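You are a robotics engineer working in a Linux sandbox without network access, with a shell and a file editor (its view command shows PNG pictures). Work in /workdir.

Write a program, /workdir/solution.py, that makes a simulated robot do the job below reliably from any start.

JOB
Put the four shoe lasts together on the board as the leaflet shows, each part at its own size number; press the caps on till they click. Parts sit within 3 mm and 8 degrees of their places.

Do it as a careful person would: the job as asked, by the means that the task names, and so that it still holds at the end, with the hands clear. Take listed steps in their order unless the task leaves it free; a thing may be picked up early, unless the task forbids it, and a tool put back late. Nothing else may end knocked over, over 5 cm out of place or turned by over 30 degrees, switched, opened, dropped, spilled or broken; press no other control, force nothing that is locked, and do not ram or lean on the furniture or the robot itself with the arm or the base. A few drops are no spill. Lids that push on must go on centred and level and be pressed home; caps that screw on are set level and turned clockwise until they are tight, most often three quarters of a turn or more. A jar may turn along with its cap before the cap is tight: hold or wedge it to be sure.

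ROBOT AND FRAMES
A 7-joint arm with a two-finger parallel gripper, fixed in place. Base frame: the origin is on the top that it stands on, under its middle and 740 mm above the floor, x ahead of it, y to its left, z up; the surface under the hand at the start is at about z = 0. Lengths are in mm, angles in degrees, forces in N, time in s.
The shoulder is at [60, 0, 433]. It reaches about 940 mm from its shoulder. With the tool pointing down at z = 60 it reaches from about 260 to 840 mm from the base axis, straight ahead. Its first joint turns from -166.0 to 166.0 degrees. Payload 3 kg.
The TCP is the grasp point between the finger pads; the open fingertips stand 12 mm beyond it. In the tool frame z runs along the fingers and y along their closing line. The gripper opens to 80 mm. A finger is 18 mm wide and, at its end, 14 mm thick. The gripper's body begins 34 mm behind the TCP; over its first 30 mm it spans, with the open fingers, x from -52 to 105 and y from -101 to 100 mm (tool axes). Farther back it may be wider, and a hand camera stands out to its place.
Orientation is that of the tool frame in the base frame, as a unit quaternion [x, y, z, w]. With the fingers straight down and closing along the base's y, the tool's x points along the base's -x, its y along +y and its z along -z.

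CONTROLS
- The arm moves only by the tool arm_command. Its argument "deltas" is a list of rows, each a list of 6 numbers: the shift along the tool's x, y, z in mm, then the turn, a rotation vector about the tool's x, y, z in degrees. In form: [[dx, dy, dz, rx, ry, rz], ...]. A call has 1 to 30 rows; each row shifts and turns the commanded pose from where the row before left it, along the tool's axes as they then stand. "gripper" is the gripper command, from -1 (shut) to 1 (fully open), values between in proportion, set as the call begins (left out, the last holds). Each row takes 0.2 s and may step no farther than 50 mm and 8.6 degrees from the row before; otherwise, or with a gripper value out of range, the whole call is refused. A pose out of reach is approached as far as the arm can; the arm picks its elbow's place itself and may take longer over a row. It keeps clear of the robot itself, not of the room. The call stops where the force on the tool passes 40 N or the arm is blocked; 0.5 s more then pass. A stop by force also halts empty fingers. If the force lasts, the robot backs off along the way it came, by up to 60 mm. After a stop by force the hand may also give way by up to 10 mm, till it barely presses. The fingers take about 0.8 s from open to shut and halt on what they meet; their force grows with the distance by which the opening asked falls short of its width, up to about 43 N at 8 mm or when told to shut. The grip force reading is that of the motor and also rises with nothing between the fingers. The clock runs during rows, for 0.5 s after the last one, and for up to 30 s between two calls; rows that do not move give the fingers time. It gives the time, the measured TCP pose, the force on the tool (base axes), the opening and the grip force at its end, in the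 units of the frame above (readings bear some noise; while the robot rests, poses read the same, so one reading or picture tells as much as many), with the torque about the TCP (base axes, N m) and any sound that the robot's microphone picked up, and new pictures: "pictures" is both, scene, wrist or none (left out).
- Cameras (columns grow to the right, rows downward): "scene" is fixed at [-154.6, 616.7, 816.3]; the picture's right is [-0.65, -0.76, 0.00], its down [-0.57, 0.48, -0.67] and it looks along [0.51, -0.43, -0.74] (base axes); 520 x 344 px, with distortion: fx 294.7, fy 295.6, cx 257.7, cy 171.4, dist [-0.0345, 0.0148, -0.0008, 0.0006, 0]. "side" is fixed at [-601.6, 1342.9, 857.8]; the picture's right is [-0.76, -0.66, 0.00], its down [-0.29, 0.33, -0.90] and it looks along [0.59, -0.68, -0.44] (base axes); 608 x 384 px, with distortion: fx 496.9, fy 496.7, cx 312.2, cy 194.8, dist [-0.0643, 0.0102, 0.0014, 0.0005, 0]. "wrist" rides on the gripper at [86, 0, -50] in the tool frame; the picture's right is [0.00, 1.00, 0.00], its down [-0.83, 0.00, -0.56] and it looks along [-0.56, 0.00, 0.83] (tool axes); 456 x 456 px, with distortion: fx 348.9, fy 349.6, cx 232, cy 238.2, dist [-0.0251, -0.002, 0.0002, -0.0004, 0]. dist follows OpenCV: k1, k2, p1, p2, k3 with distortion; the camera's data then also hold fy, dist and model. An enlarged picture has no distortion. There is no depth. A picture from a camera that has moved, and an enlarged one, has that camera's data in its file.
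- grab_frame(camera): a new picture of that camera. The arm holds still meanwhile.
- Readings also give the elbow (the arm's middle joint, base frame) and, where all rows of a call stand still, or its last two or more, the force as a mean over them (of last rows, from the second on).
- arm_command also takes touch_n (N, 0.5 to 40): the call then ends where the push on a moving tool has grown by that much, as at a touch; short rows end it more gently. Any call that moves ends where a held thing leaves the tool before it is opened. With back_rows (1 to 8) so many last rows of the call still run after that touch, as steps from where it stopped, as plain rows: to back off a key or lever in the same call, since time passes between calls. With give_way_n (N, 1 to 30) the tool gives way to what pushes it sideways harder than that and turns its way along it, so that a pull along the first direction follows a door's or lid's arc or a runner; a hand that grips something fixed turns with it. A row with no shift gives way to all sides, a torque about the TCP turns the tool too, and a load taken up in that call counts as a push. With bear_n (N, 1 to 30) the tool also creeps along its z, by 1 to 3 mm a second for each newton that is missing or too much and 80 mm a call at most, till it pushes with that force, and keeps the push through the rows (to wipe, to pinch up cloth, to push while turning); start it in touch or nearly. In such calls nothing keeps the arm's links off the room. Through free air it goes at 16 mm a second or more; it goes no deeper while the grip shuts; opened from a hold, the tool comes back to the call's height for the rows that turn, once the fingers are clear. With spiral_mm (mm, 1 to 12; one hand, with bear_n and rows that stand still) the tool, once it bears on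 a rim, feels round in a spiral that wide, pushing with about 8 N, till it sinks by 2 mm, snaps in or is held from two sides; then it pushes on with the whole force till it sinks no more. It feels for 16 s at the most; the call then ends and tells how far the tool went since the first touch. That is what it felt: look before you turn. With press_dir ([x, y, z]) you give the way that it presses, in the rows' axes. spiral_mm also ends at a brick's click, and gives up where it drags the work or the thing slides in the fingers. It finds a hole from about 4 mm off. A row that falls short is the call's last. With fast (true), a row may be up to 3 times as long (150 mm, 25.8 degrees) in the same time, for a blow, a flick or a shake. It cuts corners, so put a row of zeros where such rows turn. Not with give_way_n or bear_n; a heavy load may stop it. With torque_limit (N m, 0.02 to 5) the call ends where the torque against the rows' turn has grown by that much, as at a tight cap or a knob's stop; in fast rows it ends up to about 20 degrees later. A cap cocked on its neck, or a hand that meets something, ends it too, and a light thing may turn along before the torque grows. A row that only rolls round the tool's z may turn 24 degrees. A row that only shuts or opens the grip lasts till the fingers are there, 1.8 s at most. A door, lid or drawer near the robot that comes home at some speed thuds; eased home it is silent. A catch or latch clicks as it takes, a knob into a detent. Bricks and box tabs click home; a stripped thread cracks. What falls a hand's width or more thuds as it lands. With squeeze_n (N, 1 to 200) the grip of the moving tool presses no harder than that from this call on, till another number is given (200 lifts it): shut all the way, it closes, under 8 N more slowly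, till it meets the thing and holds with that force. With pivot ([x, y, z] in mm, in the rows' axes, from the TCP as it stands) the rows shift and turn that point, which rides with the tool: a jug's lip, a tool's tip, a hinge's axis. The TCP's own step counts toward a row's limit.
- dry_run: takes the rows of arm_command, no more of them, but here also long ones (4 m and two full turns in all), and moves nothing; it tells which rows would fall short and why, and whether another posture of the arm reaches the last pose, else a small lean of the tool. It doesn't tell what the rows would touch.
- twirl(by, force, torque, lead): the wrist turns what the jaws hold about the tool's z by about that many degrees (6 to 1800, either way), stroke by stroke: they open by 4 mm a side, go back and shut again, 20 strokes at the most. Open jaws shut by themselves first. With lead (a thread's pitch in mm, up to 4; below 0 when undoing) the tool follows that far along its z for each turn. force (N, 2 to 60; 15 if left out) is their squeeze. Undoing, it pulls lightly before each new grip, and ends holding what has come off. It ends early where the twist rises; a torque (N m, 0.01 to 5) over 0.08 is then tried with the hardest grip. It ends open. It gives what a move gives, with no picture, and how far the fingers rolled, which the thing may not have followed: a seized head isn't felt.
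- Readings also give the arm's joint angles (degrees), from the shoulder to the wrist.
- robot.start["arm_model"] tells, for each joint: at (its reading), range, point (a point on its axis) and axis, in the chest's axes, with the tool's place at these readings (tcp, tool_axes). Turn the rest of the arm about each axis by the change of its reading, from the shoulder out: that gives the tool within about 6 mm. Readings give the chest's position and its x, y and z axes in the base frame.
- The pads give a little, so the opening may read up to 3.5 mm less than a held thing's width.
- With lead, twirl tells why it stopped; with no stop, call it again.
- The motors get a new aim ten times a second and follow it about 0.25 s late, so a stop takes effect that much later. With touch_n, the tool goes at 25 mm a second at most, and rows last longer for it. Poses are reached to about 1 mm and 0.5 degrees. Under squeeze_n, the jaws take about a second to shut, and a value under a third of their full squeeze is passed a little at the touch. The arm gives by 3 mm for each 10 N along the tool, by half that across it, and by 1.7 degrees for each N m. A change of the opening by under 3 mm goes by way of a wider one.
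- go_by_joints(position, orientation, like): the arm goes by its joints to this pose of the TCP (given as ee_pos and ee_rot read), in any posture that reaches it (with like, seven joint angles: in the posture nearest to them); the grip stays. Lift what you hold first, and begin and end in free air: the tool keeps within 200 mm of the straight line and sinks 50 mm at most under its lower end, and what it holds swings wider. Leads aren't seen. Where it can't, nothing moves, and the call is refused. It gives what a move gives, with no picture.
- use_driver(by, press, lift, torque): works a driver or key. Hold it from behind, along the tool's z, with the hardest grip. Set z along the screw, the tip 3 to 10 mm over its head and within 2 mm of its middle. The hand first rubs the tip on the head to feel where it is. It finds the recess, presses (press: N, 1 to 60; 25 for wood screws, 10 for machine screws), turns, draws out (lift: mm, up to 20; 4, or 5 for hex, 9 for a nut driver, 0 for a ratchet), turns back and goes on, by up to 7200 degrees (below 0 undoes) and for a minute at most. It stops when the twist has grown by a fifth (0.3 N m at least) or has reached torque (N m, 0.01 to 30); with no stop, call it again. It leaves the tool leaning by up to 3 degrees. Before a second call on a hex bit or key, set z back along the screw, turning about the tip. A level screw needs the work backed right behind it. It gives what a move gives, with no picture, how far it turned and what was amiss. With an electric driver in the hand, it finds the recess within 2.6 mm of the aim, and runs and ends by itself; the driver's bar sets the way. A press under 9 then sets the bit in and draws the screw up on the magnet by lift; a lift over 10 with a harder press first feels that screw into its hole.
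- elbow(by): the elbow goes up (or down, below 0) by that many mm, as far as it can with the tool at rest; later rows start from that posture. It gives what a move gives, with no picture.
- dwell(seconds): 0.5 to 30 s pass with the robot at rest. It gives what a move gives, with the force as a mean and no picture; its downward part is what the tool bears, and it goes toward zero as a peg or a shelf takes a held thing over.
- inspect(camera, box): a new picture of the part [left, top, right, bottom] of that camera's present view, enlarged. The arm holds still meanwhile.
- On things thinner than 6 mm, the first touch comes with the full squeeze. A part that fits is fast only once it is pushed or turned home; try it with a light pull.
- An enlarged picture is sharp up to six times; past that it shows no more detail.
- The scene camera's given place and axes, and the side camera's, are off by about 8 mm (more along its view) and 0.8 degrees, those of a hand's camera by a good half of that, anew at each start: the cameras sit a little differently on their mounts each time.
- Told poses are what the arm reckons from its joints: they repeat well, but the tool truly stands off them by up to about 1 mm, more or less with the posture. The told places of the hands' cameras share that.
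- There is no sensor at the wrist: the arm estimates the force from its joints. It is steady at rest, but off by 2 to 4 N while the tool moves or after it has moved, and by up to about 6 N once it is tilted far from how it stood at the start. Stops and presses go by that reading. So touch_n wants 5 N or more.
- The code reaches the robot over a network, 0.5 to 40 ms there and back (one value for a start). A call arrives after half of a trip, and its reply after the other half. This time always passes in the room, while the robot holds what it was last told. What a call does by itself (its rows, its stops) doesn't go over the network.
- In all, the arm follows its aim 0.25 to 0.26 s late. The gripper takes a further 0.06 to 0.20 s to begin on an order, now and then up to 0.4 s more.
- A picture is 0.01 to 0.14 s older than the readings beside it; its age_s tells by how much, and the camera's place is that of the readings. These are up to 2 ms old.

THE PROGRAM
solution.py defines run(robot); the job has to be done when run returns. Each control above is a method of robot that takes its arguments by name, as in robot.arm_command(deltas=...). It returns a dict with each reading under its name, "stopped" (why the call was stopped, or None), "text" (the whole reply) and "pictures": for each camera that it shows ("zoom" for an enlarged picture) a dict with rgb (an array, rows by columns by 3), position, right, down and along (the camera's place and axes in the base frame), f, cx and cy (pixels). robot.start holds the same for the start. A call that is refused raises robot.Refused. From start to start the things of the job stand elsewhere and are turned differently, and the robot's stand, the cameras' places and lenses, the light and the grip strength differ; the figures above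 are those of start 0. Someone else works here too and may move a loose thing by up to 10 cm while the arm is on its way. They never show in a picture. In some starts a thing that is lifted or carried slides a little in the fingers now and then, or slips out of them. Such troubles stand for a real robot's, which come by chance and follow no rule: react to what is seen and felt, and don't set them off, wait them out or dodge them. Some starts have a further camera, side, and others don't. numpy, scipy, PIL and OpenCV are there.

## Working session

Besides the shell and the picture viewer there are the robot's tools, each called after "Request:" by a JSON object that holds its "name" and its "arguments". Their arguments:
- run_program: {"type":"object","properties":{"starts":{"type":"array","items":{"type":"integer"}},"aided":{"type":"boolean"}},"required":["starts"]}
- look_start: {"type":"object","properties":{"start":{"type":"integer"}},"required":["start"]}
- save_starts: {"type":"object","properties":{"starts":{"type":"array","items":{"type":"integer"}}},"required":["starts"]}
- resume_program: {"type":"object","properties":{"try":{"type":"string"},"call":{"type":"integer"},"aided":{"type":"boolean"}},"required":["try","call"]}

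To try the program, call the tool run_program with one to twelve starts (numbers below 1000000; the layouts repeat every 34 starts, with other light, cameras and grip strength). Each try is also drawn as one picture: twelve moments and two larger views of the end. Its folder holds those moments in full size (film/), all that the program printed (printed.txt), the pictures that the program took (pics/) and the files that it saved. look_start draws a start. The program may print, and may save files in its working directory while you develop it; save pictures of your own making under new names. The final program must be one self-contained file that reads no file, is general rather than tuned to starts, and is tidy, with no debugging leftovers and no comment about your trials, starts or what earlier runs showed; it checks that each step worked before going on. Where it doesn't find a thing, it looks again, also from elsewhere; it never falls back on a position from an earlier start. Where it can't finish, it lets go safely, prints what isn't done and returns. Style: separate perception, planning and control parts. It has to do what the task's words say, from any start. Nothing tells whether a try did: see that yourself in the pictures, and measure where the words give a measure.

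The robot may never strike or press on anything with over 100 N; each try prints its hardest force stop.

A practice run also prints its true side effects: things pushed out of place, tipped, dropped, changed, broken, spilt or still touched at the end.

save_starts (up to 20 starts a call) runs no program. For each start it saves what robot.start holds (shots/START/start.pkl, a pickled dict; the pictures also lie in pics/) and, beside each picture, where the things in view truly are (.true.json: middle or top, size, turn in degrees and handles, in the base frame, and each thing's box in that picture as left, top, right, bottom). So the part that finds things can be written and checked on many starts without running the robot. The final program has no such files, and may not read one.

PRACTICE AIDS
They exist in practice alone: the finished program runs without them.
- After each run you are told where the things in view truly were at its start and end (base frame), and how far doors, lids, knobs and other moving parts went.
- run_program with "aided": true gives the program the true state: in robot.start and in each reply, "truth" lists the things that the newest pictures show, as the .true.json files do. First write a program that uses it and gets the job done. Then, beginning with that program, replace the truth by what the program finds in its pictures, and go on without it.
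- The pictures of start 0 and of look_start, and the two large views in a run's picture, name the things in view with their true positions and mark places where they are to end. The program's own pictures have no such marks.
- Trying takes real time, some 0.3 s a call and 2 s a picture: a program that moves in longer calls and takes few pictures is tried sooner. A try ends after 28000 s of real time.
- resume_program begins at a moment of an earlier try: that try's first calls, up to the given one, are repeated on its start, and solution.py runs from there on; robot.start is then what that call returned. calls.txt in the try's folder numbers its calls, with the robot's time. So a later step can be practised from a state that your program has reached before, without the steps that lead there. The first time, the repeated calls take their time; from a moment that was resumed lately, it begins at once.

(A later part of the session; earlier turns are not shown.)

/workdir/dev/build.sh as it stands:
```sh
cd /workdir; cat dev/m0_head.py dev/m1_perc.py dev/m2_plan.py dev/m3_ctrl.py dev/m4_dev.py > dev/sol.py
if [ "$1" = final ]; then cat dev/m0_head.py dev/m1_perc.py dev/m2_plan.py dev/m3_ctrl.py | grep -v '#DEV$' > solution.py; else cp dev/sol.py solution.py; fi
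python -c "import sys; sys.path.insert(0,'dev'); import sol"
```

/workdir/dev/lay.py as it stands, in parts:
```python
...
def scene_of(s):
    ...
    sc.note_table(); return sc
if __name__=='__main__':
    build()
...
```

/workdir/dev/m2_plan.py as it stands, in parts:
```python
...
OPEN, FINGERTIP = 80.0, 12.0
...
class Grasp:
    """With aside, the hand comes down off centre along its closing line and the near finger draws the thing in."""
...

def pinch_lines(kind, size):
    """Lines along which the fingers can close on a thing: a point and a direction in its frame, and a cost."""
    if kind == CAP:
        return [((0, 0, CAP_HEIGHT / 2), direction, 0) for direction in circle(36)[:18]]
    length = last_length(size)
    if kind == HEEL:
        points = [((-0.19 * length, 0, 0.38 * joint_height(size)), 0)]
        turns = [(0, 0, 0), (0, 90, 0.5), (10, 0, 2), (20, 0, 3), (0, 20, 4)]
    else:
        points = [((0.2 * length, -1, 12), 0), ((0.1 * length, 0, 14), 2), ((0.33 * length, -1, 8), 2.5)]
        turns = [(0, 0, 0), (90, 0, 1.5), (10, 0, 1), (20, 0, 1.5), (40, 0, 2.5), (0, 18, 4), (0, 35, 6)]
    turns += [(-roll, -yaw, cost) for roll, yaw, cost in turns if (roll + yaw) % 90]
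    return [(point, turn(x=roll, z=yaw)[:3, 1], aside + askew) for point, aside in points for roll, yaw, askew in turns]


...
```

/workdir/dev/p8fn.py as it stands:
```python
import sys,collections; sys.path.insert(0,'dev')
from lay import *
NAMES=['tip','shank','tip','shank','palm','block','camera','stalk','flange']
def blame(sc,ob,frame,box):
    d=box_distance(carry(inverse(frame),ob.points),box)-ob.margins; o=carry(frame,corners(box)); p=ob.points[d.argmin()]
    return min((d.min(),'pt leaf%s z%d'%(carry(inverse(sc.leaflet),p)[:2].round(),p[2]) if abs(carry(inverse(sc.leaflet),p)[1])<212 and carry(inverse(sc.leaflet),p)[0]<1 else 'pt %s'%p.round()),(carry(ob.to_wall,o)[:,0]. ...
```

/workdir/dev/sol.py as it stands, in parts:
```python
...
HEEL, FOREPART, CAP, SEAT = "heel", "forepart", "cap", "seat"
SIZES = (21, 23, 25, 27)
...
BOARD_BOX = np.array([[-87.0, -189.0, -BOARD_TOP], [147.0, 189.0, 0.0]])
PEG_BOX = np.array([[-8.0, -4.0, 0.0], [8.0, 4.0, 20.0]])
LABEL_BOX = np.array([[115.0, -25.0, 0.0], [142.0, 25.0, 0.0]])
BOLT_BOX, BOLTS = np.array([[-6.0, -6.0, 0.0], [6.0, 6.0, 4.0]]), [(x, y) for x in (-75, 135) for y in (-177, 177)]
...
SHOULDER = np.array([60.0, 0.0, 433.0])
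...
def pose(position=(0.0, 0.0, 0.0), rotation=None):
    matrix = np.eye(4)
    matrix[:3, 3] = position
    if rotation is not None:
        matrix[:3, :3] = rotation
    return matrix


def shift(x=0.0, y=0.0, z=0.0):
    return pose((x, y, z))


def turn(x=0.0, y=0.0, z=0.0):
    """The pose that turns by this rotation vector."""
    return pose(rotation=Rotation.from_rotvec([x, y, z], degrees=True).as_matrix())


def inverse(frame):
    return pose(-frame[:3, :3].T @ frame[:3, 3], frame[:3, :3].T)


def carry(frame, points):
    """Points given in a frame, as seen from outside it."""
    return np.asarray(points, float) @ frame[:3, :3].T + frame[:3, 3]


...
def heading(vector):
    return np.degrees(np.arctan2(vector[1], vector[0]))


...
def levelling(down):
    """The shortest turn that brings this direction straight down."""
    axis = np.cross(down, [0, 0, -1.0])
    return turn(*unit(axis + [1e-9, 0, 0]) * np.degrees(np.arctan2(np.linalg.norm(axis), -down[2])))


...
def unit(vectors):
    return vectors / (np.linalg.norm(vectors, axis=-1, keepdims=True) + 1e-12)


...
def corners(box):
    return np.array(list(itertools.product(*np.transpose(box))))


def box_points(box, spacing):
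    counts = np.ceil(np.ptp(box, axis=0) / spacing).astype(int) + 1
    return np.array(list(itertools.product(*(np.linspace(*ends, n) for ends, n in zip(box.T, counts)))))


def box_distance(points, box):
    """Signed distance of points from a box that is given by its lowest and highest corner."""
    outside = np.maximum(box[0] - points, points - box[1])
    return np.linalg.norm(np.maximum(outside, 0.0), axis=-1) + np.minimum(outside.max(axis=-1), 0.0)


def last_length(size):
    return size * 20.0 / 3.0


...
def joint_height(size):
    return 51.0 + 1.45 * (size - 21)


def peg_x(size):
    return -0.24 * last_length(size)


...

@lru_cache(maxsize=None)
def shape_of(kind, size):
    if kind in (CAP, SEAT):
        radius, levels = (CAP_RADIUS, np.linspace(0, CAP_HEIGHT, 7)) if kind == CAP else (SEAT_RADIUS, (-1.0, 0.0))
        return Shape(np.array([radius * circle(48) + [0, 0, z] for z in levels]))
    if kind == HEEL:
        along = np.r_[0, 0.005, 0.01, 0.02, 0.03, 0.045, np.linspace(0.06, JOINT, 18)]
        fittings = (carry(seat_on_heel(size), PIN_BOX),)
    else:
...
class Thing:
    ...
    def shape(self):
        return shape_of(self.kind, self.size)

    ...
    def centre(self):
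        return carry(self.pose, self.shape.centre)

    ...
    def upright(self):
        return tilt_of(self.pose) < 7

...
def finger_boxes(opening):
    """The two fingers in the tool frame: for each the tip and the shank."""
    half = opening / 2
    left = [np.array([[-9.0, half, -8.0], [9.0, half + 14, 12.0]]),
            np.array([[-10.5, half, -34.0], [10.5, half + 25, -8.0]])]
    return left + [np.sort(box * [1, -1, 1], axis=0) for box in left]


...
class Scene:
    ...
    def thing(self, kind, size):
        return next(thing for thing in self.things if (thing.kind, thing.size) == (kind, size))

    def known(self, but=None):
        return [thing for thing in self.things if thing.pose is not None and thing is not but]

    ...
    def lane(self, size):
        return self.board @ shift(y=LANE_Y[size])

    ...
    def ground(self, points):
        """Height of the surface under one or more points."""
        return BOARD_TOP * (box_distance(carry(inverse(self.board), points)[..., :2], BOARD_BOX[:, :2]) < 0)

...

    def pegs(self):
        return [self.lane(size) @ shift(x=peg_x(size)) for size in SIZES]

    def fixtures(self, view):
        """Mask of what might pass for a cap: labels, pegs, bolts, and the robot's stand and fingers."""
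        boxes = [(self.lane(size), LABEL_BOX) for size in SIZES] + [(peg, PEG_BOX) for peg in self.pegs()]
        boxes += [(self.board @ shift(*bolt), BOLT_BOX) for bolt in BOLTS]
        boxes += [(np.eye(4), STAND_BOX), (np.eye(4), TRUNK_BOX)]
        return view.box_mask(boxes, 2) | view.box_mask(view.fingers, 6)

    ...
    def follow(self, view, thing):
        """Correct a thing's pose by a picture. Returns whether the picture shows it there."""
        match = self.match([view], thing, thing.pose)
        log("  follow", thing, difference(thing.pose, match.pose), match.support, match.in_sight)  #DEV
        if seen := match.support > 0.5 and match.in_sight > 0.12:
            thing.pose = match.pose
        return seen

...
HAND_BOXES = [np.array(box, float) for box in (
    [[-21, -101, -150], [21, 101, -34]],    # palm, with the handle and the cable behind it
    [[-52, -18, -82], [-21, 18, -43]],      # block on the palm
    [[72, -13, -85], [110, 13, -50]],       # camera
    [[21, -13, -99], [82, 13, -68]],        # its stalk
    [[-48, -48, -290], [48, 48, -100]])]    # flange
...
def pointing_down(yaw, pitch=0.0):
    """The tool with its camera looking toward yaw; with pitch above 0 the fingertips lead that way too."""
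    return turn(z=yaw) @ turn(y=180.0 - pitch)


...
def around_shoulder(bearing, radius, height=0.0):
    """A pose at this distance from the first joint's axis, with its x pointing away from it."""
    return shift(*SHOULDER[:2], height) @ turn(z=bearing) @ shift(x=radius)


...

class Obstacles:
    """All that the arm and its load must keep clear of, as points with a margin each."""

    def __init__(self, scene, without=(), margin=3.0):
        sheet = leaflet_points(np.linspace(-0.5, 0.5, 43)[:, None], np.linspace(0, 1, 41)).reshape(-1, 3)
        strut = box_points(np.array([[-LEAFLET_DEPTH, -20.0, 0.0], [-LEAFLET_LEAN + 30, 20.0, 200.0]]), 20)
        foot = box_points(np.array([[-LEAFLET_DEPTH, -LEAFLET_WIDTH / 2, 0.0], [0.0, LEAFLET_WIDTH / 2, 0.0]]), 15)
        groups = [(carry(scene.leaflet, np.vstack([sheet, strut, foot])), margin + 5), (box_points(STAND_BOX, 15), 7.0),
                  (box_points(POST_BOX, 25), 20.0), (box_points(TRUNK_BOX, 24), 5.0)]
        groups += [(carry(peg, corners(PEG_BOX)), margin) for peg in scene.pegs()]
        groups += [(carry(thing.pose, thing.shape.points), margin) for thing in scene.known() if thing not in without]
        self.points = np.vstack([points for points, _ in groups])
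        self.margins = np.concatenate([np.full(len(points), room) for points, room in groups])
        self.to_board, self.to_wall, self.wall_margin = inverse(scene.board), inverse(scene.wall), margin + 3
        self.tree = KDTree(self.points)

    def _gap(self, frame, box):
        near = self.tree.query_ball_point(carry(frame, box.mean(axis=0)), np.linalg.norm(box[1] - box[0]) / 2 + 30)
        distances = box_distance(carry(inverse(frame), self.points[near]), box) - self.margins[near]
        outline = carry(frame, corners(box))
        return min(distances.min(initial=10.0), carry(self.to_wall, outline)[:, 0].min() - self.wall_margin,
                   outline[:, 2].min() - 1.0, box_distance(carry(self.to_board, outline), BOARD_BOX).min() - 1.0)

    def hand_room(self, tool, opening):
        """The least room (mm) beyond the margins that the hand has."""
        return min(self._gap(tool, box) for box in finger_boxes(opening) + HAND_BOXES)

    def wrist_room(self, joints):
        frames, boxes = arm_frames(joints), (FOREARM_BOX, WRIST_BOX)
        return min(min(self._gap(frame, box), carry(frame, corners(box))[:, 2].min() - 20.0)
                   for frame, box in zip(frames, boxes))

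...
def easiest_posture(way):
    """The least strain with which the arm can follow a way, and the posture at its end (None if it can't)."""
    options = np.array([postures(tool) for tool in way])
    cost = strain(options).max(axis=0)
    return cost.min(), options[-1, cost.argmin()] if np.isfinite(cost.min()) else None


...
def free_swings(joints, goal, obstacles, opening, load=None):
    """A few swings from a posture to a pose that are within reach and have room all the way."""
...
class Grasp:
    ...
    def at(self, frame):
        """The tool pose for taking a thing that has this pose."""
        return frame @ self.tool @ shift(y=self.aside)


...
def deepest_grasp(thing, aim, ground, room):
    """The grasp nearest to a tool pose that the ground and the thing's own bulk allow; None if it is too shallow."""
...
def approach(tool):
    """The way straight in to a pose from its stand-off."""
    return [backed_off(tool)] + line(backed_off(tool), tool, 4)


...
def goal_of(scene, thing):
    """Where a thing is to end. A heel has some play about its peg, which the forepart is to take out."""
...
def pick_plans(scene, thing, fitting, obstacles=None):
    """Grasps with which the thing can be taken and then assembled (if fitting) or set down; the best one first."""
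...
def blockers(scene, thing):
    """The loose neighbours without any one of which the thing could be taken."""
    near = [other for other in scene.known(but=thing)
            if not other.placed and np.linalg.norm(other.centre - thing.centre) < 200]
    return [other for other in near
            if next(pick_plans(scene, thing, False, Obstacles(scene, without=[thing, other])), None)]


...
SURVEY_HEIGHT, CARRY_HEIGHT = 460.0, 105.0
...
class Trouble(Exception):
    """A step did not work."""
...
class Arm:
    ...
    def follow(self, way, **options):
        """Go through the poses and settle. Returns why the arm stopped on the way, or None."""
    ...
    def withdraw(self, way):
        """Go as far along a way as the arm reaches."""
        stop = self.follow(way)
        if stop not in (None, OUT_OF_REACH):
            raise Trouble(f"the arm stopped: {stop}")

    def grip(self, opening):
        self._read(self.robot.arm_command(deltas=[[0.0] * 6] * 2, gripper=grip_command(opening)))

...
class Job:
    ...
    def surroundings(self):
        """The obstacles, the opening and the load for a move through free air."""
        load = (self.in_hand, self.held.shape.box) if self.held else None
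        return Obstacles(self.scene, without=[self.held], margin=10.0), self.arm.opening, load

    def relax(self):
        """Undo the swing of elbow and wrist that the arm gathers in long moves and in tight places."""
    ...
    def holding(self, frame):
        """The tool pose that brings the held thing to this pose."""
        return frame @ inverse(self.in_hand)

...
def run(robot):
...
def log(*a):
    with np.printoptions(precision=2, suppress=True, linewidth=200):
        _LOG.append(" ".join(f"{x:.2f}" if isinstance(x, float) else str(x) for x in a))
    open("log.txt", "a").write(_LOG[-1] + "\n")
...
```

```bash
cd /workdir && python - <<'E'
p='dev/m2_plan.py'; s=open(p).read()
s=s.replace("""        groups += [(carry(peg, corners(PEG_BOX)), margin) for peg in scene.pegs()]
""","""        groups += [(carry(frame, corners(box)), margin) for frame, box in scene.board_fittings()]
        groups.append((carry(scene.board, board_rim()) - [0, 0, margin], margin))
""")
s=s.replace("""        return min(distances.min(initial=10.0), carry(self.to_wall, outline)[:, 0].min() - self.wall_margin,
                   outline[:, 2].min() - 1.0, box_distance(carry(self.to_board, outline), BOARD_BOX).min() - 1.0)
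""","""        over_ground = min(outline[:, 2].min(), box_distance(carry(self.to_board, outline), BOARD_BOX).min())
        return min(distances.min(initial=10.0), carry(self.to_wall, outline)[:, 0].min() - self.wall_margin,
                   5 * (over_ground - 1.0))
""")
s=s.replace("""class Obstacles:
""","""@lru_cache(maxsize=None)
def board_rim():
    top = box_points(BOARD_BOX * [1, 1, 0], 6)
    return top[box_distance(top[:, :2], BOARD_BOX[:, :2]) > -1]


class Obstacles:
""")
open(p,'w').write(s)
p='dev/m1_perc.py'; s=open(p).read()
s=s.replace("""    def pegs(self):
        return [self.lane(size) @ shift(x=peg_x(size)) for size in SIZES]
""","""    def board_fittings(self):
        \"\"\"The pegs and the heads of the bolts, as (pose, box) pairs.\"\"\"
        pegs = [(self.lane(size) @ shift(x=peg_x(size)), PEG_BOX) for size in SIZES]
        return pegs + [(self.board @ shift(*bolt), BOLT_BOX) for bolt in BOLTS]
""")
s=s.replace("""        boxes = [(self.lane(size), LABEL_BOX) for size in SIZES] + [(peg, PEG_BOX) for peg in self.pegs()]
        boxes += [(self.board @ shift(*bolt), BOLT_BOX) for bolt in BOLTS]
""","""        boxes = [(self.lane(size), LABEL_BOX) for size in SIZES] + self.board_fittings()
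""")
open(p,'w').write(s)
E
sh dev/build.sh
cat > dev/p10.py <<'E'
"""Monte Carlo: dropped things at rest; how many have a plan."""
import sys; sys.path.insert(0,'dev')
from lay import *
import sol
sol.log=lambda *a:None
def rest_down(shape,rng):
    H=shape.hull-shape.mass; d=unit(rng.normal(size=3)); h=(H@d).max()
    for st in (0.15,0.06,0.02,0.005):
        for _ in range(60):
            c=unit(d+st*rng.normal(size=(12,3))); hh=(H@c.T).max(axis=0)
            if hh.min()<h: d,h=c[hh.argmin()],hh.min()
    return d
def drop(seed,kind):
    rng=np.random.default_rng(seed); s=int(rng.integers(34)); sc=scene_of(s)
    order=[HEEL,FOREPART,CAP]; size=int(rng.choice(SIZES)); th=sc.thing(kind,size)
    for t in sc.things:
        if t is not th and (order.index(t.kind)<order.index(kind) or (t.kind==kind and rng.random()<.5)):
            t.pose=goal_of(sc,t); t.placed=True
    a,b=th.centre,goal_of(sc,th)[:3,3]; ob=Obstacles(sc,without=[th],margin=0.)
    for _ in range(500):
        u=rng.random(); ba,bb=heading(a-SHOULDER),heading(b-SHOULDER); ra,rb=(np.linalg.norm((p-SHOULDER)[:2]) for p in (a,b))
        p=around_shoulder(ba+(bb-ba)*u,max(330,ra+(rb-ra)*u))[:3,3]+np.r_[rng.normal(size=2)*rng.choice([30,60,110]),0]
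        d=rest_down(th.shape,rng) if rng.random()<.7 else np.array([0,0,-1.])
        if d[2]<-.99: d=np.array([0,0,-1.])
        F=turn(z=rng.uniform(0,360))@levelling(d); F=shift(*(p-carry(F,th.shape.mass))[:2],-carry(F,th.shape.hull)[:,2].min())@F
        g=sc.ground(carry(F,th.shape.hull))
        if g.min()!=g.max(): continue
        F=shift(z=g.max())@F
        if ob.tree.query(carry(F,th.shape.skin[::3]))[0].min()<4.5 or (box_distance(carry(inverse(F),ob.points),th.shape.box)<-4).any(): continue
        L=carry(inverse(sc.leaflet),p)
        if L[0]<0 and abs(L[1])<215 or carry(ob.to_wall,p)[0]<30 or np.linalg.norm(p[:2]-SHOULDER[:2])<130 or p[0]<0: continue
        if any(box_distance(carry(inverse(o.pose),p+[0,0,20]),o.shape.box)<0 for o in sc.known(but=th)): continue
        th.pose=F; return s,sc,th
if __name__=='__main__':
    kind=sys.argv[1]; bad=[]; N=range(int(sys.argv[2]),int(sys.argv[3])) if len(sys.argv)==4 else list(map(int,sys.argv[2].split(',')))
    for seed in N:
        s,sc,th=drop(seed,kind)
        if not (next(pick_plans(sc,th,True),None) or next(pick_plans(sc,th,False),None) or blockers(sc,th)):
            bad.append(seed); print(seed,'lay',s,th,th.centre.round(),'board',carry(inverse(sc.board),th.centre).round(),'leaf',carry(inverse(sc.leaflet),th.centre)[0].round(),'up',th.pose[2,:3].round(1),flush=True)
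    print(kind,len(bad),'of',len(N),','.join(map(str,bad)))
E
export OMP_NUM_THREADS=1 OPENBLAS_NUM_THREADS=1; (time python dev/p10.py heel 0 200) > /tmp/h.txt 2>&1 & (python dev/p10.py cap 0 200; python dev/p10.py forepart 0 200) > /tmp/c.txt 2>&1; wait; cat /tmp/h.txt /tmp/c.txt
```

```text
1 lay 16 heel 25 [ 503. -281.   20.] board [-194.  304.    6.] leaf -60.0 up [ 0.1  1.  -0.1]
2 lay 28 heel 23 [134. 277.  33.] board [ 62. -63.  19.] leaf 209.0 up [ 0.1 -1.  -0.1]
20 lay 30 heel 23 [ 62. 272.  31.] board [  74. -269.   17.] leaf 207.0 up [-1. -0. -0.]
33 lay 29 heel 23 [545. 264.  19.] board [-196. -257.    5.] leaf -66.0 up [ 0.1  1.  -0.1]
37 lay 5 heel 25 [ 156. -122.   20.] board [201. 237.   6.] leaf 337.0 up [ 0.1  1.  -0.1]
43 lay 17 heel 25 [ 554. -440.   20.] board [-191.  384.    6.] leaf -95.0 up [ 0.1  1.  -0.1]
46 lay 17 heel 27 [317. -59.  35.] board [42.  1. 21.] leaf 161.0 up [ 0.1  1.  -0.1]
68 lay 16 heel 23 [317. 120.  33.] board [ -8. -96.  19.] leaf 132.0 up [ 0.1 -1.  -0.1]
106 lay 18 heel 27 [496. 172.  21.] board [-128. -282.    7.] leaf -21.0 up [ 0.1 -1.  -0.1]
158 lay 14 heel 27 [ 51. 161.  32.] board [ 283. -131.   18.] leaf 450.0 up [0. 0. 1.]
heel 10 of 200 1,2,20,33,37,43,46,68,106,158

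real	0m35.796s
user	0m35.579s
sys	0m0.072s
9 lay 14 cap 27 [441.  50.  10.] board [-107.  -20.   -4.] leaf 61.0 up [ 0.8 -0.6  0. ]
Traceback (most recent call last):
  File "/workdir/dev/p10.py", line 37, in <module>
    s,sc,th=drop(seed,kind)
            ~~~~^^^^^^^^^^^
  File "/workdir/dev/p10.py", line 19, in drop
    a,b=th.centre,goal_of(sc,th)[:3,3]; ob=Obstacles(sc,without=[th],margin=0.)
        ^^^^^^^^^
  File "/workdir/dev/sol.py", line 252, in centre
    return carry(self.pose, self.shape.centre)
  File "/workdir/dev/sol.py", line 101, in carry
    return np.asarray(points, float) @ frame[:3, :3].T + frame[:3, 3]
                                       ~~~~~^^^^^^^^
TypeError: 'NoneType' object is not subscriptable
36 lay 13 forepart 21 [592. 270.  25.] board [-254. -231.   11.] leaf -153.0 up [0. 0. 1.]
83 lay 25 forepart 23 [ 578. -175.    6.] board [-282.  272.   -8.] leaf -164.0 up [-0.4 -0.  -0.9]
forepart 2 of 200 36,83
```

```bash
cd /workdir && python - <<'E'
p='dev/m2_plan.py'; s=open(p).read()
s=s.replace("""        points = [((-0.19 * length, 0, 0.38 * joint_height(size)), 0)]
        turns = [(0, 0, 0), (0, 90, 0.5), (10, 0, 2), (20, 0, 3), (0, 20, 4)]
""","""        points = [((-0.19 * length, 0, 0.38 * joint_height(size)), 0), ((-13, 0, 0.5 * joint_height(size)), 2.5)]
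        turns = [(0, 0, 0), (0, 90, 0.5), (90, 0, 3), (10, 0, 2), (20, 0, 3), (0, 20, 4)]
""")
open(p,'w').write(s)
p='dev/p10.py'; s=open(p).read()
s=s.replace("    a,b=th.centre,","    if th.pose is None: th.pose=shift(300,300)\n    a,b=th.centre,")
open(p,'w').write(s)
E
sh dev/build.sh; export OMP_NUM_THREADS=1 OPENBLAS_NUM_THREADS=1; (time python dev/p10.py heel 0 400) > /tmp/h.txt 2>&1 & (python dev/p10.py cap 0 300) > /tmp/c.txt 2>&1; wait; cat /tmp/h.txt /tmp/c.txt;  python dev/d3.py 019_start7 36 heel 27
```

```text
158 lay 14 heel 27 [ 51. 161.  32.] board [ 283. -131.   18.] leaf 450.0 up [0. 0. 1.]
288 lay 7 heel 25 [ 627. -369.   20.] board [-270.  388.    6.] leaf -141.0 up [ 0.1 -1.  -0.1]
heel 2 of 400 158,288

real	2m6.078s
user	2m4.798s
sys	0m0.243s
9 lay 14 cap 27 [441.  50.  10.] board [-107.  -20.   -4.] leaf 61.0 up [ 0.8 -0.6  0. ]
18 lay 30 cap 23 [424. 161.  10.] board [-103.   65.   -4.] leaf 30.0 up [-0.9  0.4 -0. ]
24 lay 13 cap 23 [407.  25.  24.] board [-66.  11.  10.] leaf 46.0 up [-0.9  0.4  0. ]
26 lay 29 cap 23 [373.  -1.  20.] board [-24.   8.   6.] leaf 91.0 up [-0. -0. -1.]
40 lay 19 cap 25 [352. -84.  10.] board [ -3. 207.  -4.] leaf 154.0 up [ 0.6 -0.8 -0. ]
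43 lay 17 cap 25 [ 444. -289.   10.] board [-83. 232.  -4.] leaf 22.0 up [-0.6 -0.8  0. ]
67 lay 26 cap 23 [ 611. -179.    6.] board [-251.  266.   -8.] leaf -111.0 up [0. 0. 1.]
68 lay 16 cap 23 [431.  74.   6.] board [-122.  -50.   -8.] leaf 18.0 up [0. 0. 1.]
79 lay 3 cap 27 [425.   6.  10.] board [-138.  -28.   -4.] leaf 15.0 up [ 0.9  0.4 -0. ]
81 lay 1 cap 23 [344. 161.  24.] board [-36.   8.  10.] leaf 105.0 up [-0.6  0.8 -0. ]
96 lay 28 cap 25 [413. 262.  10.] board [-125.  145.   -4.] leaf 17.0 up [ 0.4 -0.9  0. ]
100 lay 26 cap 27 [408.  83.  24.] board [-49.   3.  10.] leaf 95.0 up [ 0.1 -1.   0. ]
106 lay 18 cap 27 [ 412. -198.   20.] board [-40.  87.   6.] leaf 70.0 up [0. 0. 1.]
111 lay 16 cap 21 [146. 169.  10.] board [ 162. -145.   -4.] leaf 304.0 up [-0.1 -1.   0. ]
116 lay 8 cap 21 [359. 552.  10.] board [-283. -223.   -4.] leaf -150.0 up [-0.4 -0.9  0. ]
117 lay 4 cap 27 [ 413. -212.   20.] board [-64. 106.   6.] leaf 68.0 up [0. 0. 1.]
141 lay 13 cap 25 [410. -59.  20.] board [-68.  95.   6.] leaf 48.0 up [0. 0. 1.]
145 lay 17 cap 25 [ 405. -148.   20.] board [-45.  91.   6.] leaf 69.0 up [0. 0. 1.]
155 lay 3 cap 23 [ 401. -139.   10.] board [-113.  117.   -4.] leaf 42.0 up [ 0.6  0.8 -0. ]
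157 lay 1 cap 23 [595. -76.   6.] board [-286.  245.   -8.] leaf -145.0 up [0. 0. 1.]
158 lay 14 cap 27 [ 75. 144.   6.] board [ 259. -115.   -8.] leaf 426.0 up [0. 0. 1.]
161 lay 33 cap 23 [420.  74.  20.] board [-65.  -1.   6.] leaf 60.0 up [-0.  0. -1.]
168 lay 13 cap 23 [446. -45.  10.] board [-104.   82.   -4.] leaf 11.0 up [-0.8  0.6 -0. ]
181 lay 23 cap 27 [ 382. -276.    6.] board [-119.   51.   -8.] leaf 16.0 up [-0. -0. -1.]
186 lay 0 cap 25 [391.  -9.  20.] board [-29.  95.   6.] leaf 112.0 up [ 0. -0. -1.]
191 lay 3 cap 27 [388.  14.  10.] board [-100.  -36.   -4.] leaf 52.0 up [-0.1  1.   0. ]
193 lay 21 cap 25 [485.  51.  10.] board [-122.  -29.   -4.] leaf 19.0 up [-0.1 -1.  -0. ]
195 lay 8 cap 21 [309. 508.  10.] board [-216. -228.   -4.] leaf -83.0 up [-0.4 -0.9  0. ]
196 lay 8 cap 27 [ 38. 201.   6.] board [ 193. -202.   -8.] leaf 326.0 up [ 0. -0. -1.]
212 lay 0 cap 25 [ 663. -229.   10.] board [-301.  316.   -4.] leaf -166.0 up [-1.   0.1  0. ]
222 lay 13 cap 23 [ 435. -177.   10.] board [-91. 213.  -4.] leaf 30.0 up [-0.4 -0.9  0. ]
231 lay 6 cap 25 [ 421. -197.   24.] board [-61.  97.  10.] leaf 66.0 up [0.8 0.6 0. ]
233 lay 3 cap 21 [599. 294.   5.] board [-312. -315.   -8.] leaf -164.0 up [0. 0. 1.]
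234 lay 15 cap 27 [405. 113.  24.] board [ -46. -100.   10.] leaf 98.0 up [ 0.9 -0.4  0. ]
237 lay 26 cap 23 [417.  87.  24.] board [-58.  -1.  10.] leaf 87.0 up [-0.4 -0.9 -0. ]
249 lay 24 cap 27 [ 260. -335.   20.] board [-68.  93.   6.] leaf 60.0 up [ 0.  0. -1.]
251 lay 3 cap 25 [ 397. -199.   10.] board [-109.  178.   -4.] leaf 47.0 up [ 0.1  1.  -0. ]
254 lay 9 cap 23 [222.  90.  24.] board [134.  26.  10.] leaf 282.0 up [-0.9 -0.4  0. ]
259 lay 6 cap 25 [ 391. -313.   10.] board [-31. 213.  -4.] leaf 88.0 up [0.9 0.4 0. ]
271 lay 33 cap 27 [460.  25.   6.] board [-105.   48.   -8.] leaf 18.0 up [ 0.  0. -1.]
277 lay 3 cap 25 [ 203. -104.   20.] board [85. 83.  6.] leaf 239.0 up [-0.  0. -1.]
286 lay 10 cap 23 [466. 207.  10.] board [-115. -143.   -4.] leaf 18.0 up [0.4 0.9 0. ]
287 lay 31 cap 27 [479.  -9.  10.] board [-129.  -37.   -4.] leaf 21.0 up [ 0.4 -0.9 -0. ]
cap 43 of 300 9,18,24,26,40,43,67,68,79,81,96,100,106,111,116,117,141,145,155,157,158,161,168,181,186,191,193,195,196,212,222,231,233,234,237,249,251,254,259,271,277,286,287
[ 183.93 -149.48   29.29] 101.76835873029935 [359.28  29.02  14.  ] -179.93003775752726
    cost 7.7 yaw -51 up 45 roll 12 aside 0 | 1.8 table tip k4 | 94.2 pt [ 140. -135.  100.] forearm [-63.  39.   0. 154.  -1.  35. -16.]
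    cost 6.7 yaw -51 up 45 roll 12 aside 0 | 1.7 table tip k4 | 94.2 pt [ 140. -135.  100.] forearm [-63.  39.   0. 154.  -1.  35. -16.]
    cost 7.8 yaw -51 up 49 roll 12 aside 0 | 1.7 table tip k4 | 93.4 pt [ 140. -135.  100.] forearm [-61.  41.  -1. 151.  -1.  40. -16.]
    cost 6.8 yaw -51 up 49 roll 12 aside 0 | 1.7 table tip k4 | 93.4 pt [ 140. -135.  100.] forearm [-61.  41.  -1. 151.  -1.  40. -16.]
    cost 6.5 yaw -51 up 41 roll 12 aside 0 | 1.7 table tip k4 | 89.3 pt [120. -60. 242.] wrist [-63.  38.   0. 156.   0.  29. -17.]
    cost 7.5 yaw -51 up 41 roll 12 aside 0 | 1.8 table tip k4 | 89.3 pt [120. -60. 242.] wrist [-63.  38.   0. 156.   0.  29. -17.]
    cost 9.5 yaw -51 up 49 roll 12 aside 0 | 0.8 table tip k4 | 100.2 pt [ 140. -135.  100.] forearm [-60.  41.  -0. 148.   1.  42. -16.]
    cost 8.6 yaw -51 up 49 roll 12 aside 0 | 0.8 table tip k4 | 101.1 pt [ 140. -135.  100.] forearm [-60.  41.  -0. 148.   1.  42. -16.]
6.3 -51 40 swings 2 room 10.0
6.5 -51 43 swings 2 room 10.0
6.7 -51 47 swings 2 room 10.0
6.8 -51 51 swings 2 room 10.0
7.3 -51 40 swings 2 room 10.0
7.5 -51 43 swings 2 room 10.0
7.7 -51 47 swings 2 room 10.0
7.8 -51 51 swings 2 room 10.0
```

```bash
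cd /workdir && cat > dev/p11.py <<'E'
import sys; sys.path.insert(0,'dev')
from p10 import *
from p8fn import blame, NAMES
for seed in map(int,sys.argv[1].split(',')):
    s,sc,th=drop(seed,CAP); ob=Obstacles(sc,without=[th]); best=[]
    for mode in ('grasp','drag'):
        R=[]
        for yaw in range(0,360,10):
            for pitch in range(-55,41,5):
                for roll in ((0,-8,8) if mode=='grasp' else (0,-15,15,-30,30)):
                    rot=pointing_down(yaw,pitch)@turn(x=roll)
                    if mode=='grasp':
                        g=deepest_grasp(th,shift(*th.centre)@rot,sc.ground,6.5)
                        if not g: continue
                        tool,op=g.at(th.pose),g.opening
                    else:
                        tips=carry(rot,corners(np.array([[-9,-14,12.],[9,14,12]]))); low=tips[tips[:,2]<tips[:,2].min()+.5].mean(axis=0)
                        top=carry(th.pose,th.shape.hull)[:,2].max()
                        tool,op=shift(*(np.r_[th.centre[:2],top]-low))@rot,0.
                    r=ob.hand_room(tool,op)
                    if r>-12: r=min(r,*(ob.hand_room(w,op) for w in approach(tool)[:-1]))
                    R.append((r,yaw,pitch,roll,tool,op))
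        R.sort(key=lambda r:-r[0]); 
        for r,yaw,pitch,roll,tool,op in R[:40]:
            c,j=easiest_posture(approach(tool)[::2])
            if j is not None and ob.wrist_room(j)>=0: break
        else: best.append('unreach'); continue
        b=min((blame(sc,ob,tool,box),n) for box,n in zip(finger_boxes(op)+HAND_BOXES,NAMES))
        best.append('%5.1f y%3d p%3d r%3d n%3d %s'%(r,yaw,pitch,roll,sum(x[0]>-1.5 for x in R),b[1]))
    print(seed,'board',carry(inverse(sc.board),th.centre).round(),'leaf',carry(inverse(sc.leaflet),th.centre)[0].round(),'rim' if abs(th.pose[2,2])<.5 else 'flat',' | '.join(best),flush=True)
E
export OMP_NUM_THREADS=1 OPENBLAS_NUM_THREADS=1; python dev/p11.py 9,18,24,26,40,43,67,68,79,81,96,100,106,111,116,117,141,145,155,157,158 > /tmp/h.txt 2>&1 & python dev/p11.py 161,168,181,186,191,193,195,196,212,222,231,233,234,237,249,251,254,259,271,277,286,287 > /tmp/c.txt 2>&1; wait; cat /tmp/h.txt /tmp/c.txt
```

```text
9 board [-107.  -20.   -4.] leaf 61.0 rim   4.0 y  0 p-10 r -8 n 96 tip |  10.0 y  0 p-25 r  0 n289 tip
18 board [-103.   65.   -4.] leaf 30.0 rim   1.8 y 50 p  5 r -8 n  4 tip |   7.9 y 60 p 10 r  0 n 62 palm
24 board [-66.  11.  10.] leaf 46.0 rim  -4.5 y 70 p 10 r  8 n  0 palm |   4.1 y  0 p-30 r-15 n 52 shank
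26 board [-24.   8.   6.] leaf 91.0 flat   0.0 y 90 p  5 r  8 n  4 block |   4.3 y 90 p  5 r 15 n 30 palm
40 board [ -3. 207.  -4.] leaf 154.0 rim   4.0 y250 p-55 r  8 n222 block |  10.0 y  0 p-10 r-30 n1347 palm
43 board [-83. 232.  -4.] leaf 22.0 rim   3.7 y340 p 10 r -8 n 16 tip |  10.0 y  0 p 20 r-30 n526 tip
67 board [-251.  266.   -8.] leaf -111.0 flat  -0.1 y250 p-50 r -8 n  1 palm |   8.5 y230 p-55 r 15 n 14 block
68 board [-122.  -50.   -8.] leaf 18.0 flat  -4.6 y160 p-35 r -8 n  0 tip |  -0.5 y150 p-30 r 15 n  5 palm
79 board [-138.  -28.   -4.] leaf 15.0 rim  -3.0 y 10 p  5 r  8 n  0 block |   5.5 y190 p-30 r 15 n 70 camera
81 board [-36.   8.  10.] leaf 105.0 rim   1.1 y270 p 15 r  8 n 12 tip |  10.0 y 90 p  5 r  0 n243 palm
96 board [-125.  145.   -4.] leaf 17.0 rim  -2.6 y 60 p 10 r -8 n  0 tip |   4.0 y  0 p -5 r-30 n 47 stalk
100 board [-49.   3.  10.] leaf 95.0 rim   3.5 y 70 p  0 r -8 n 10 tip |   9.1 y 80 p 10 r  0 n272 palm
106 board [-40.  87.   6.] leaf 70.0 flat  -2.3 y 90 p 20 r  8 n  0 stalk |   2.6 y 90 p 20 r 15 n 18 tip
111 board [ 162. -145.   -4.] leaf 304.0 rim  -1.0 y 20 p-45 r  0 n  4 block |   6.7 y350 p-40 r 15 n 46 palm
116 board [-283. -223.   -4.] leaf -150.0 rim -21.2 y170 p-55 r  8 n  0 palm | -13.6 y150 p-55 r 30 n  0 palm
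117 board [-64. 106.   6.] leaf 68.0 flat  -3.0 y260 p 20 r -8 n  0 stalk |  -0.8 y 70 p 10 r  0 n  2 palm
141 board [-68.  95.   6.] leaf 48.0 flat  -3.6 y 20 p-25 r -8 n  0 shank |   1.9 y 30 p-20 r-15 n  7 shank
145 board [-45.  91.   6.] leaf 69.0 flat  -2.3 y 90 p 10 r  8 n  0 block |   2.4 y 90 p 10 r 15 n 19 palm
155 board [-113.  117.   -4.] leaf 42.0 rim   4.0 y340 p -5 r -8 n 33 tip |  10.0 y  0 p-15 r-15 n187 block
157 board [-286.  245.   -8.] leaf -145.0 flat  -4.8 y210 p-50 r  8 n  0 palm |  -0.1 y230 p-55 r-15 n  9 palm
158 board [ 259. -115.   -8.] leaf 426.0 flat -22.3 y  0 p  0 r  0 n  0 palm | -22.0 y  0 p -5 r  0 n  0 palm
161 board [-65.  -1.   6.] leaf 60.0 flat  -0.3 y350 p-30 r  8 n  4 tip |   6.5 y 10 p-30 r  0 n 43 palm
168 board [-104.   82.   -4.] leaf 11.0 rim  -2.2 y  0 p 10 r -8 n  0 tip |   0.6 y 10 p 20 r 15 n  5 tip
181 board [-119.   51.   -8.] leaf 16.0 flat  -5.4 y330 p  5 r  0 n  0 block |  -2.0 y340 p 25 r 15 n  0 palm
186 board [-29.  95.   6.] leaf 112.0 flat   0.3 y 90 p 10 r  8 n 11 palm |   4.8 y 90 p 10 r  0 n 67 palm
191 board [-100.  -36.   -4.] leaf 52.0 rim   1.3 y 10 p-10 r -8 n 28 tip |  10.0 y  0 p-20 r-15 n192 tip
193 board [-122.  -29.   -4.] leaf 19.0 rim  -0.0 y 20 p 10 r  8 n  5 tip |   5.9 y200 p-30 r  0 n 59 tip
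195 board [-216. -228.   -4.] leaf -83.0 rim   2.4 y320 p 35 r  0 n  5 camera |  10.0 y 80 p-25 r 30 n 59 palm
196 board [ 193. -202.   -8.] leaf 326.0 flat   0.2 y 90 p-50 r -8 n  2 camera |   3.4 y 90 p-55 r  0 n  6 palm
212 board [-301.  316.   -4.] leaf -166.0 rim  -5.7 y200 p-55 r  8 n  0 palm |  -3.1 y  0 p 30 r-30 n  0 palm
222 board [-91. 213.  -4.] leaf 30.0 rim   4.0 y150 p-25 r  8 n 27 tip |  10.0 y  0 p 10 r-30 n382 block
231 board [-61.  97.  10.] leaf 66.0 rim  -2.9 y300 p 20 r  8 n  0 shank |   4.5 y 90 p  5 r 15 n 97 palm
233 board [-312. -315.   -8.] leaf -164.0 flat  -6.9 y160 p-50 r -8 n  0 palm |  -1.0 y  0 p 30 r 30 n  1 palm
234 board [ -46. -100.   10.] leaf 98.0 rim   2.9 y290 p  0 r  8 n 15 tip |  10.0 y280 p  5 r 15 n353 block
237 board [-58.  -1.  10.] leaf 87.0 rim   3.2 y290 p  5 r  8 n 32 tip |  10.0 y 90 p  0 r-15 n406 palm
249 board [-68.  93.   6.] leaf 60.0 flat  -2.2 y 40 p 20 r  8 n  0 stalk |   3.5 y320 p-30 r  0 n 22 shank
251 board [-109.  178.   -4.] leaf 47.0 rim   4.0 y180 p 20 r  8 n106 tip |  10.0 y  0 p-30 r-30 n705 palm
254 board [134.  26.  10.] leaf 282.0 rim   4.0 y350 p-25 r  8 n239 tip |  10.0 y  0 p-50 r-30 n721 block
259 board [-31. 213.  -4.] leaf 88.0 rim   4.0 y 80 p  5 r  8 n274 tip |  10.0 y  0 p-35 r-30 n1193 palm
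271 board [-105.   48.   -8.] leaf 18.0 flat  -6.1 y  0 p -5 r  8 n  0 block |  -2.7 y 10 p -5 r 15 n  0 palm
277 board [85. 83.  6.] leaf 239.0 flat  -3.2 y 20 p-20 r  8 n  0 tip |   6.3 y 20 p-20 r  0 n 97 tip
286 board [-115. -143.   -4.] leaf 18.0 rim  -2.9 y340 p 10 r  8 n  0 tip |   7.5 y 40 p -5 r 30 n105 palm
287 board [-129.  -37.   -4.] leaf 21.0 rim   0.7 y 20 p  5 r  8 n  3 camera |   6.5 y 20 p 25 r  0 n 63 tip
```

```bash
cd /workdir && python - <<'E'
p='dev/m2_plan.py'; s=open(p).read()
a=s.index("def pinch_lines(kind, size):"); b=s.index("@lru_cache(maxsize=None)\ndef hand_leans")
s=s[:a]+'''def pinch_lines(thing):
    """Lines along which the fingers can close on a thing: a point, a direction and a cost."""
    if thing.kind == CAP:
        directions = [(turn(z=yaw) @ turn(x=roll))[:3, 1] for yaw in range(0, 180, 10) for roll in (0, 8, -8)]
        return [(thing.centre, direction, 6 * abs(direction @ thing.pose[:3, 2])) for direction in directions]
    length, height = last_length(thing.size), joint_height(thing.size)
    if thing.kind == HEEL:
        points = [((-0.19 * length, 0, 0.38 * height), 0), ((-13, 0, 0.5 * height), 2.5)]
        turns = [(0, 0, 0), (0, 90, 0.5), (90, 0, 3), (10, 0, 2), (20, 0, 3), (0, 20, 4)]
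    else:
        points = [((0.2 * length, -1, 12), 0), ((0.1 * length, 0, 14), 2), ((0.33 * length, -1, 8), 2.5)]
        turns = [(0, 0, 0), (90, 0, 1.5), (10, 0, 1), (20, 0, 1.5), (40, 0, 2.5), (0, 18, 4), (0, 35, 6)]
    turns += [(-roll, -yaw, cost) for roll, yaw, cost in turns if (roll + yaw) % 90]
    return [(carry(thing.pose, point), (thing.pose @ turn(x=roll, z=yaw))[:3, 1], aside + askew)
            for point, aside in points for roll, yaw, askew in turns]


@lru_cache(maxsize=None)
def hand_corners(opening):
    return np.vstack([corners(box) for box in finger_boxes(opening) + HAND_BOXES])


def deepest_grasp(thing, aim, ground, room):
    """The grasp nearest to a tool pose that the ground and the thing's own bulk allow; None if it is too shallow."""
    skin = carry(inverse(aim) @ thing.pose, thing.shape.skin)
    grasps = []
    for x in (0.0, -4.0, 4.0, -8.0, 8.0):
        between, beneath = (skin[np.abs(skin[:, 0] - x) < half] for half in (10.5, 24.0))
        near = between[np.abs(between[:, 2]) < FINGERTIP, 1]
        y = (near.min() + near.max()) / 2
        opening = min(OPEN, round(2 * np.abs(between[between[:, 2] < FINGERTIP + 2, 1] - y).max() + room))
        hand = carry(aim @ shift(x, y), hand_corners(opening))
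        sunk = (ground(hand - 10 * aim[:3, 2]) + 1.8 - hand[:, 2]).max()
        z = min(0.0, sunk / aim[2, 2], beneath[:, 2].min() - HAND_BOXES[0][1, 2] - 2.5)
        held = between[np.abs(between[:, 2] - z - 2) < 10, 1]
        if z > (-13.0 if thing.kind == CAP else -22.0) and opening > np.ptp(near) + 6 and len(held):
            cost = np.hypot(x, z) / 7 + (thing.kind == CAP) * max(0.0, -9.0 - z)
            grasps.append(Grasp(inverse(thing.pose) @ aim @ shift(x, y, z), opening, np.ptp(held), cost))
    return min(grasps, key=lambda grasp: grasp.cost, default=None)


def loose_grasps(thing, ground):
    """Grasps from all sides on a thing in any attitude, which serve for moving it or setting it upright."""
    rooms = (20.0, 7.0 if thing.kind == CAP else 10.0)
    for point, across, cost in pinch_lines(thing):
        if abs(across[2]) > 0.42:
            continue
        for side, pitch, room in itertools.product((1, -1), range(-50, 36, 5), rooms):
            aim = shift(*point) @ pointing_down(heading(side * across) - 90)
            aim = aim @ turn(x=-np.degrees(np.arcsin(side * across[2]))) @ turn(y=-pitch)
            if grasp := deepest_grasp(thing, aim, ground, room):
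                grasp.cost += cost + abs(pitch) / 30 + 3 * abs(across[2]) + (room < 20)
                yield grasp
                spare = (OPEN - grasp.opening) / 2
                for aside in (-spare, spare) if room < 20 and spare > 4 else ():
                    yield Grasp(grasp.tool, OPEN, grasp.width, grasp.cost + 2, aside)


'''+s[b:]
open(p,'w').write(s)
E
sh dev/build.sh; export OMP_NUM_THREADS=1 OPENBLAS_NUM_THREADS=1; cat > /tmp/pf.py <<'E'
import sys; sys.path.insert(0,'dev')
from p10 import *
import cProfile,pstats,time
for kind,seed in ((CAP,40),(CAP,68),(HEEL,46),(FOREPART,5)):
    s,sc,th=drop(seed,kind); t=time.process_time(); G=list(loose_grasps(th,sc.ground)); t1=time.process_time(); g=next(pick_plans(sc,th,False),None); print(kind,len(G),t1-t,time.process_time()-t1,g and g.cost)
s,sc,th=drop(68,CAP)
cProfile.run('next(pick_plans(sc,th,False),None)','/tmp/p.prof'); pstats.Stats('/tmp/p.prof').sort_stats('cumtime').print_stats(16)
E
python /tmp/pf.py | cut -c1-150
```

```text
cap 3024 1.492865164 6.014161451 7.568126869737041
cap 5160 1.5133859520000001 6.3616128960000005 11.216613570427317
heel 288 0.14074287400000074 0.7372251029999983 4.015140555477668
forepart 2141 0.8817133689999999 0.8789638380000007 0.6649561051269273
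Wed Dec 23 17:34:48 2026    /tmp/p.prof

         6447663 function calls (6354625 primitive calls) in 7.958 seconds

   Ordered by: cumulative time
   List reduced from 200 to 16 due to restriction <16>

   ncalls  tottime  percall  cumtime  percall filename:lineno(function)
        1    0.000    0.000    7.958    7.958 {built-in method builtins.exec}
        1    0.001    0.001    7.957    7.957 <string>:1(<module>)
      3/1    0.000    0.000    6.161    6.161 {built-in method builtins.next}
        2    0.010    0.005    6.161    3.081 /workdir/dev/sol.py:1344(best_first)
     5160    0.010    0.000    6.136    0.001 /workdir/dev/sol.py:1360(effort)
     5160    0.007    0.000    6.096    0.001 /workdir/dev/sol.py:1301(approach_cost)
     5168    0.005    0.000    5.302    0.001 /workdir/dev/sol.py:1068(hand_room)
146142/53106    0.033    0.000    5.249    0.000 {built-in method builtins.min}
    51680    0.086    0.000    5.229    0.000 /workdir/dev/sol.py:1070(<genexpr>)
    46516    1.040    0.000    5.144    0.000 /workdir/dev/sol.py:1060(_gap)
   112472    0.718    0.000    1.865    0.000 /workdir/dev/sol.py:150(box_distance)
        1    0.003    0.003    1.795    1.795 /workdir/dev/sol.py:1356(pick_plans)
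     5161    0.035    0.000    1.787    0.000 /workdir/dev/sol.py:1254(loose_grasps)
     3888    0.449    0.000    1.624    0.000 /workdir/dev/sol.py:1235(deepest_grasp)
   644089    1.140    0.000    1.140    0.000 {method 'reduce' of 'numpy.ufunc' objects}
     5160    0.005    0.000    0.783    0.000 /workdir/dev/sol.py:1296(approach)
```

```bash
cd /workdir; export OMP_NUM_THREADS=1 OPENBLAS_NUM_THREADS=1; python dev/p10.py cap 9,18,24,26,40,43,67,68,79,81,96,100,106,111,116,117,141,145,155,157,158,161,168,181,186,191,193,195,196,212,222,231,233,234,237,249,251,254,259,271,277,286,287 > /tmp/c.txt 2>&1 & cat dev/p7.py; python dev/p7.py $(seq 0 33) > /tmp/h.txt 2>&1; wait; cat /tmp/c.txt; cut -c1-220 /tmp/h.txt
```

```text
import sys; sys.path.insert(0,'dev')
from lay import *
for s in map(int,sys.argv[1:]):
    sc=scene_of(s); out=[]; t=time.time()
    for kind in (HEEL,FOREPART,CAP):
        due=[th for th in sc.things if th.kind==kind and th.pose is not None]
        while due:
            th,g=next(((th,g) for th in due if (g:=next(pick_plans(sc,th,True),None))),(due[0],None))
            if g is None:
                g=next(pick_plans(sc,th,False),None); out.append(f"{th} {th.centre[:2].round()} "+(f'MOVE {g.cost:.1f}' if g else 'NONE '+str([str(b) for b in blockers(sc,th)])))
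            due.remove(th); th.pose=goal_of(sc,th); th.placed=True
    if out: print(s,out,round(time.time()-t,1))
67 lay 26 cap 23 [ 611. -179.    6.] board [-251.  266.   -8.] leaf -111.0 up [0. 0. 1.]
116 lay 8 cap 21 [359. 552.  10.] board [-283. -223.   -4.] leaf -150.0 up [-0.4 -0.9  0. ]
141 lay 13 cap 25 [410. -59.  20.] board [-68.  95.   6.] leaf 48.0 up [0. 0. 1.]
157 lay 1 cap 23 [595. -76.   6.] board [-286.  245.   -8.] leaf -145.0 up [0. 0. 1.]
158 lay 14 cap 27 [ 75. 144.   6.] board [ 259. -115.   -8.] leaf 426.0 up [0. 0. 1.]
181 lay 23 cap 27 [ 382. -276.    6.] board [-119.   51.   -8.] leaf 16.0 up [-0. -0. -1.]
196 lay 8 cap 27 [ 38. 201.   6.] board [ 193. -202.   -8.] leaf 326.0 up [ 0. -0. -1.]
212 lay 0 cap 25 [ 663. -229.   10.] board [-301.  316.   -4.] leaf -166.0 up [-1.   0.1  0. ]
233 lay 3 cap 21 [599. 294.   5.] board [-312. -315.   -8.] leaf -164.0 up [0. 0. 1.]
271 lay 33 cap 27 [460.  25.   6.] board [-105.   48.   -8.] leaf 18.0 up [ 0.  0. -1.]
277 lay 3 cap 25 [ 203. -104.   20.] board [85. 83.  6.] leaf 239.0 up [-0.  0. -1.]
cap 11 of 43 67,116,141,157,158,181,196,212,233,271,277
2 ['heel 25 [587. 173.] MOVE 2.4'] 1.3
4 ['forepart 27 [ 383. -330.] MOVE 4.6'] 2.1
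5 ['cap 27 [627. 418.] MOVE 3.1'] 3.5
7 ['forepart 27 [ 398. -214.] MOVE 5.6', 'cap 21 [159. 117.] MOVE 3.0'] 6.6
9 ['forepart 21 [-122.  327.] MOVE 1.3'] 2.5
10 ['forepart 27 [ 374. -112.] MOVE 9.4'] 2.5
11 ['forepart 25 [ 664. -103.] MOVE 4.3'] 2.3
12 ['forepart 27 [ 366. -142.] MOVE 5.0'] 1.6
13 ['forepart 21 [615. 321.] MOVE 6.3'] 2.8
15 ['forepart 27 [ 400. -222.] MOVE 5.5', 'cap 27 [155. 224.] MOVE 3.1'] 4.3
18 ['heel 23 [220. 237.] MOVE 2.4', 'cap 27 [156.  74.] MOVE 3.2'] 4.8
20 ['forepart 25 [593. 411.] MOVE 5.5'] 1.9
22 ['forepart 23 [ 622. -322.] MOVE 8.6'] 3.3
28 ['heel 23 [-44. 275.] MOVE 2.8'] 2.0
29 ['cap 25 [ 588. -272.] MOVE 6.2'] 6.1
30 ['heel 23 [-85. 304.] MOVE 2.8'] 2.6
32 ['heel 21 [ 591. -356.] MOVE 5.1'] 2.3
33 ['forepart 27 [ 414. -163.] MOVE 5.5'] 2.0
```

```bash
cd /workdir; cat > dev/x2.py <<'E'


# practice only: lets held things fall during a carry
_rng = None; _drops = []
_bring = Job.bring_over
def _bring_drop(self, goals, opening, ahead=0.0):
    global _rng
    arm = self.arm
    if _rng is None: _rng = np.random.default_rng(int(abs(arm.robot.start["ee_pos"][1] * 1000 + arm.robot.start["pictures"]["wrist"]["rgb"].sum())) + SALT)
    name = str(self.held)
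    if isinstance(goals, list) and name not in _drops and _rng.random() < CHANCE[self.held.kind]:
        _drops.append(name)
        self.relax()
        high = self.holding(shift(z=max(45.0, CARRY_HEIGHT - goals[0][2, 3])) @ goals[0])
        swing = next(free_swings(arm.joints, high, *self.surroundings()), None)
        if swing and len(swing) > 4:
            k = int(_rng.integers(2, len(swing) - 1))
            arm.withdraw(swing[:k])
            lean = _rng.uniform(-1, 1, 2) * 22
            arm.withdraw([shift(z=25) @ arm.pose @ turn(*lean)])
            arm.follow([shift(*(swing[k + 1][:3, 3] - swing[k - 1][:3, 3])) @ arm.pose], gripper=1.0)
            arm.grip(0.0)
            log("DROPPED", name, arm.pose[:3, 3])
            raise Trouble("practice drop")
    return _bring(self, goals, opening, ahead)
Job.bring_over = _bring_drop
CHANCE = {HEEL: 0.5, FOREPART: 0.5, CAP: 0.6}; SALT = 0
E
cat dev/sol.py dev/x2.py > solution.py
```

```text
(no output)
```

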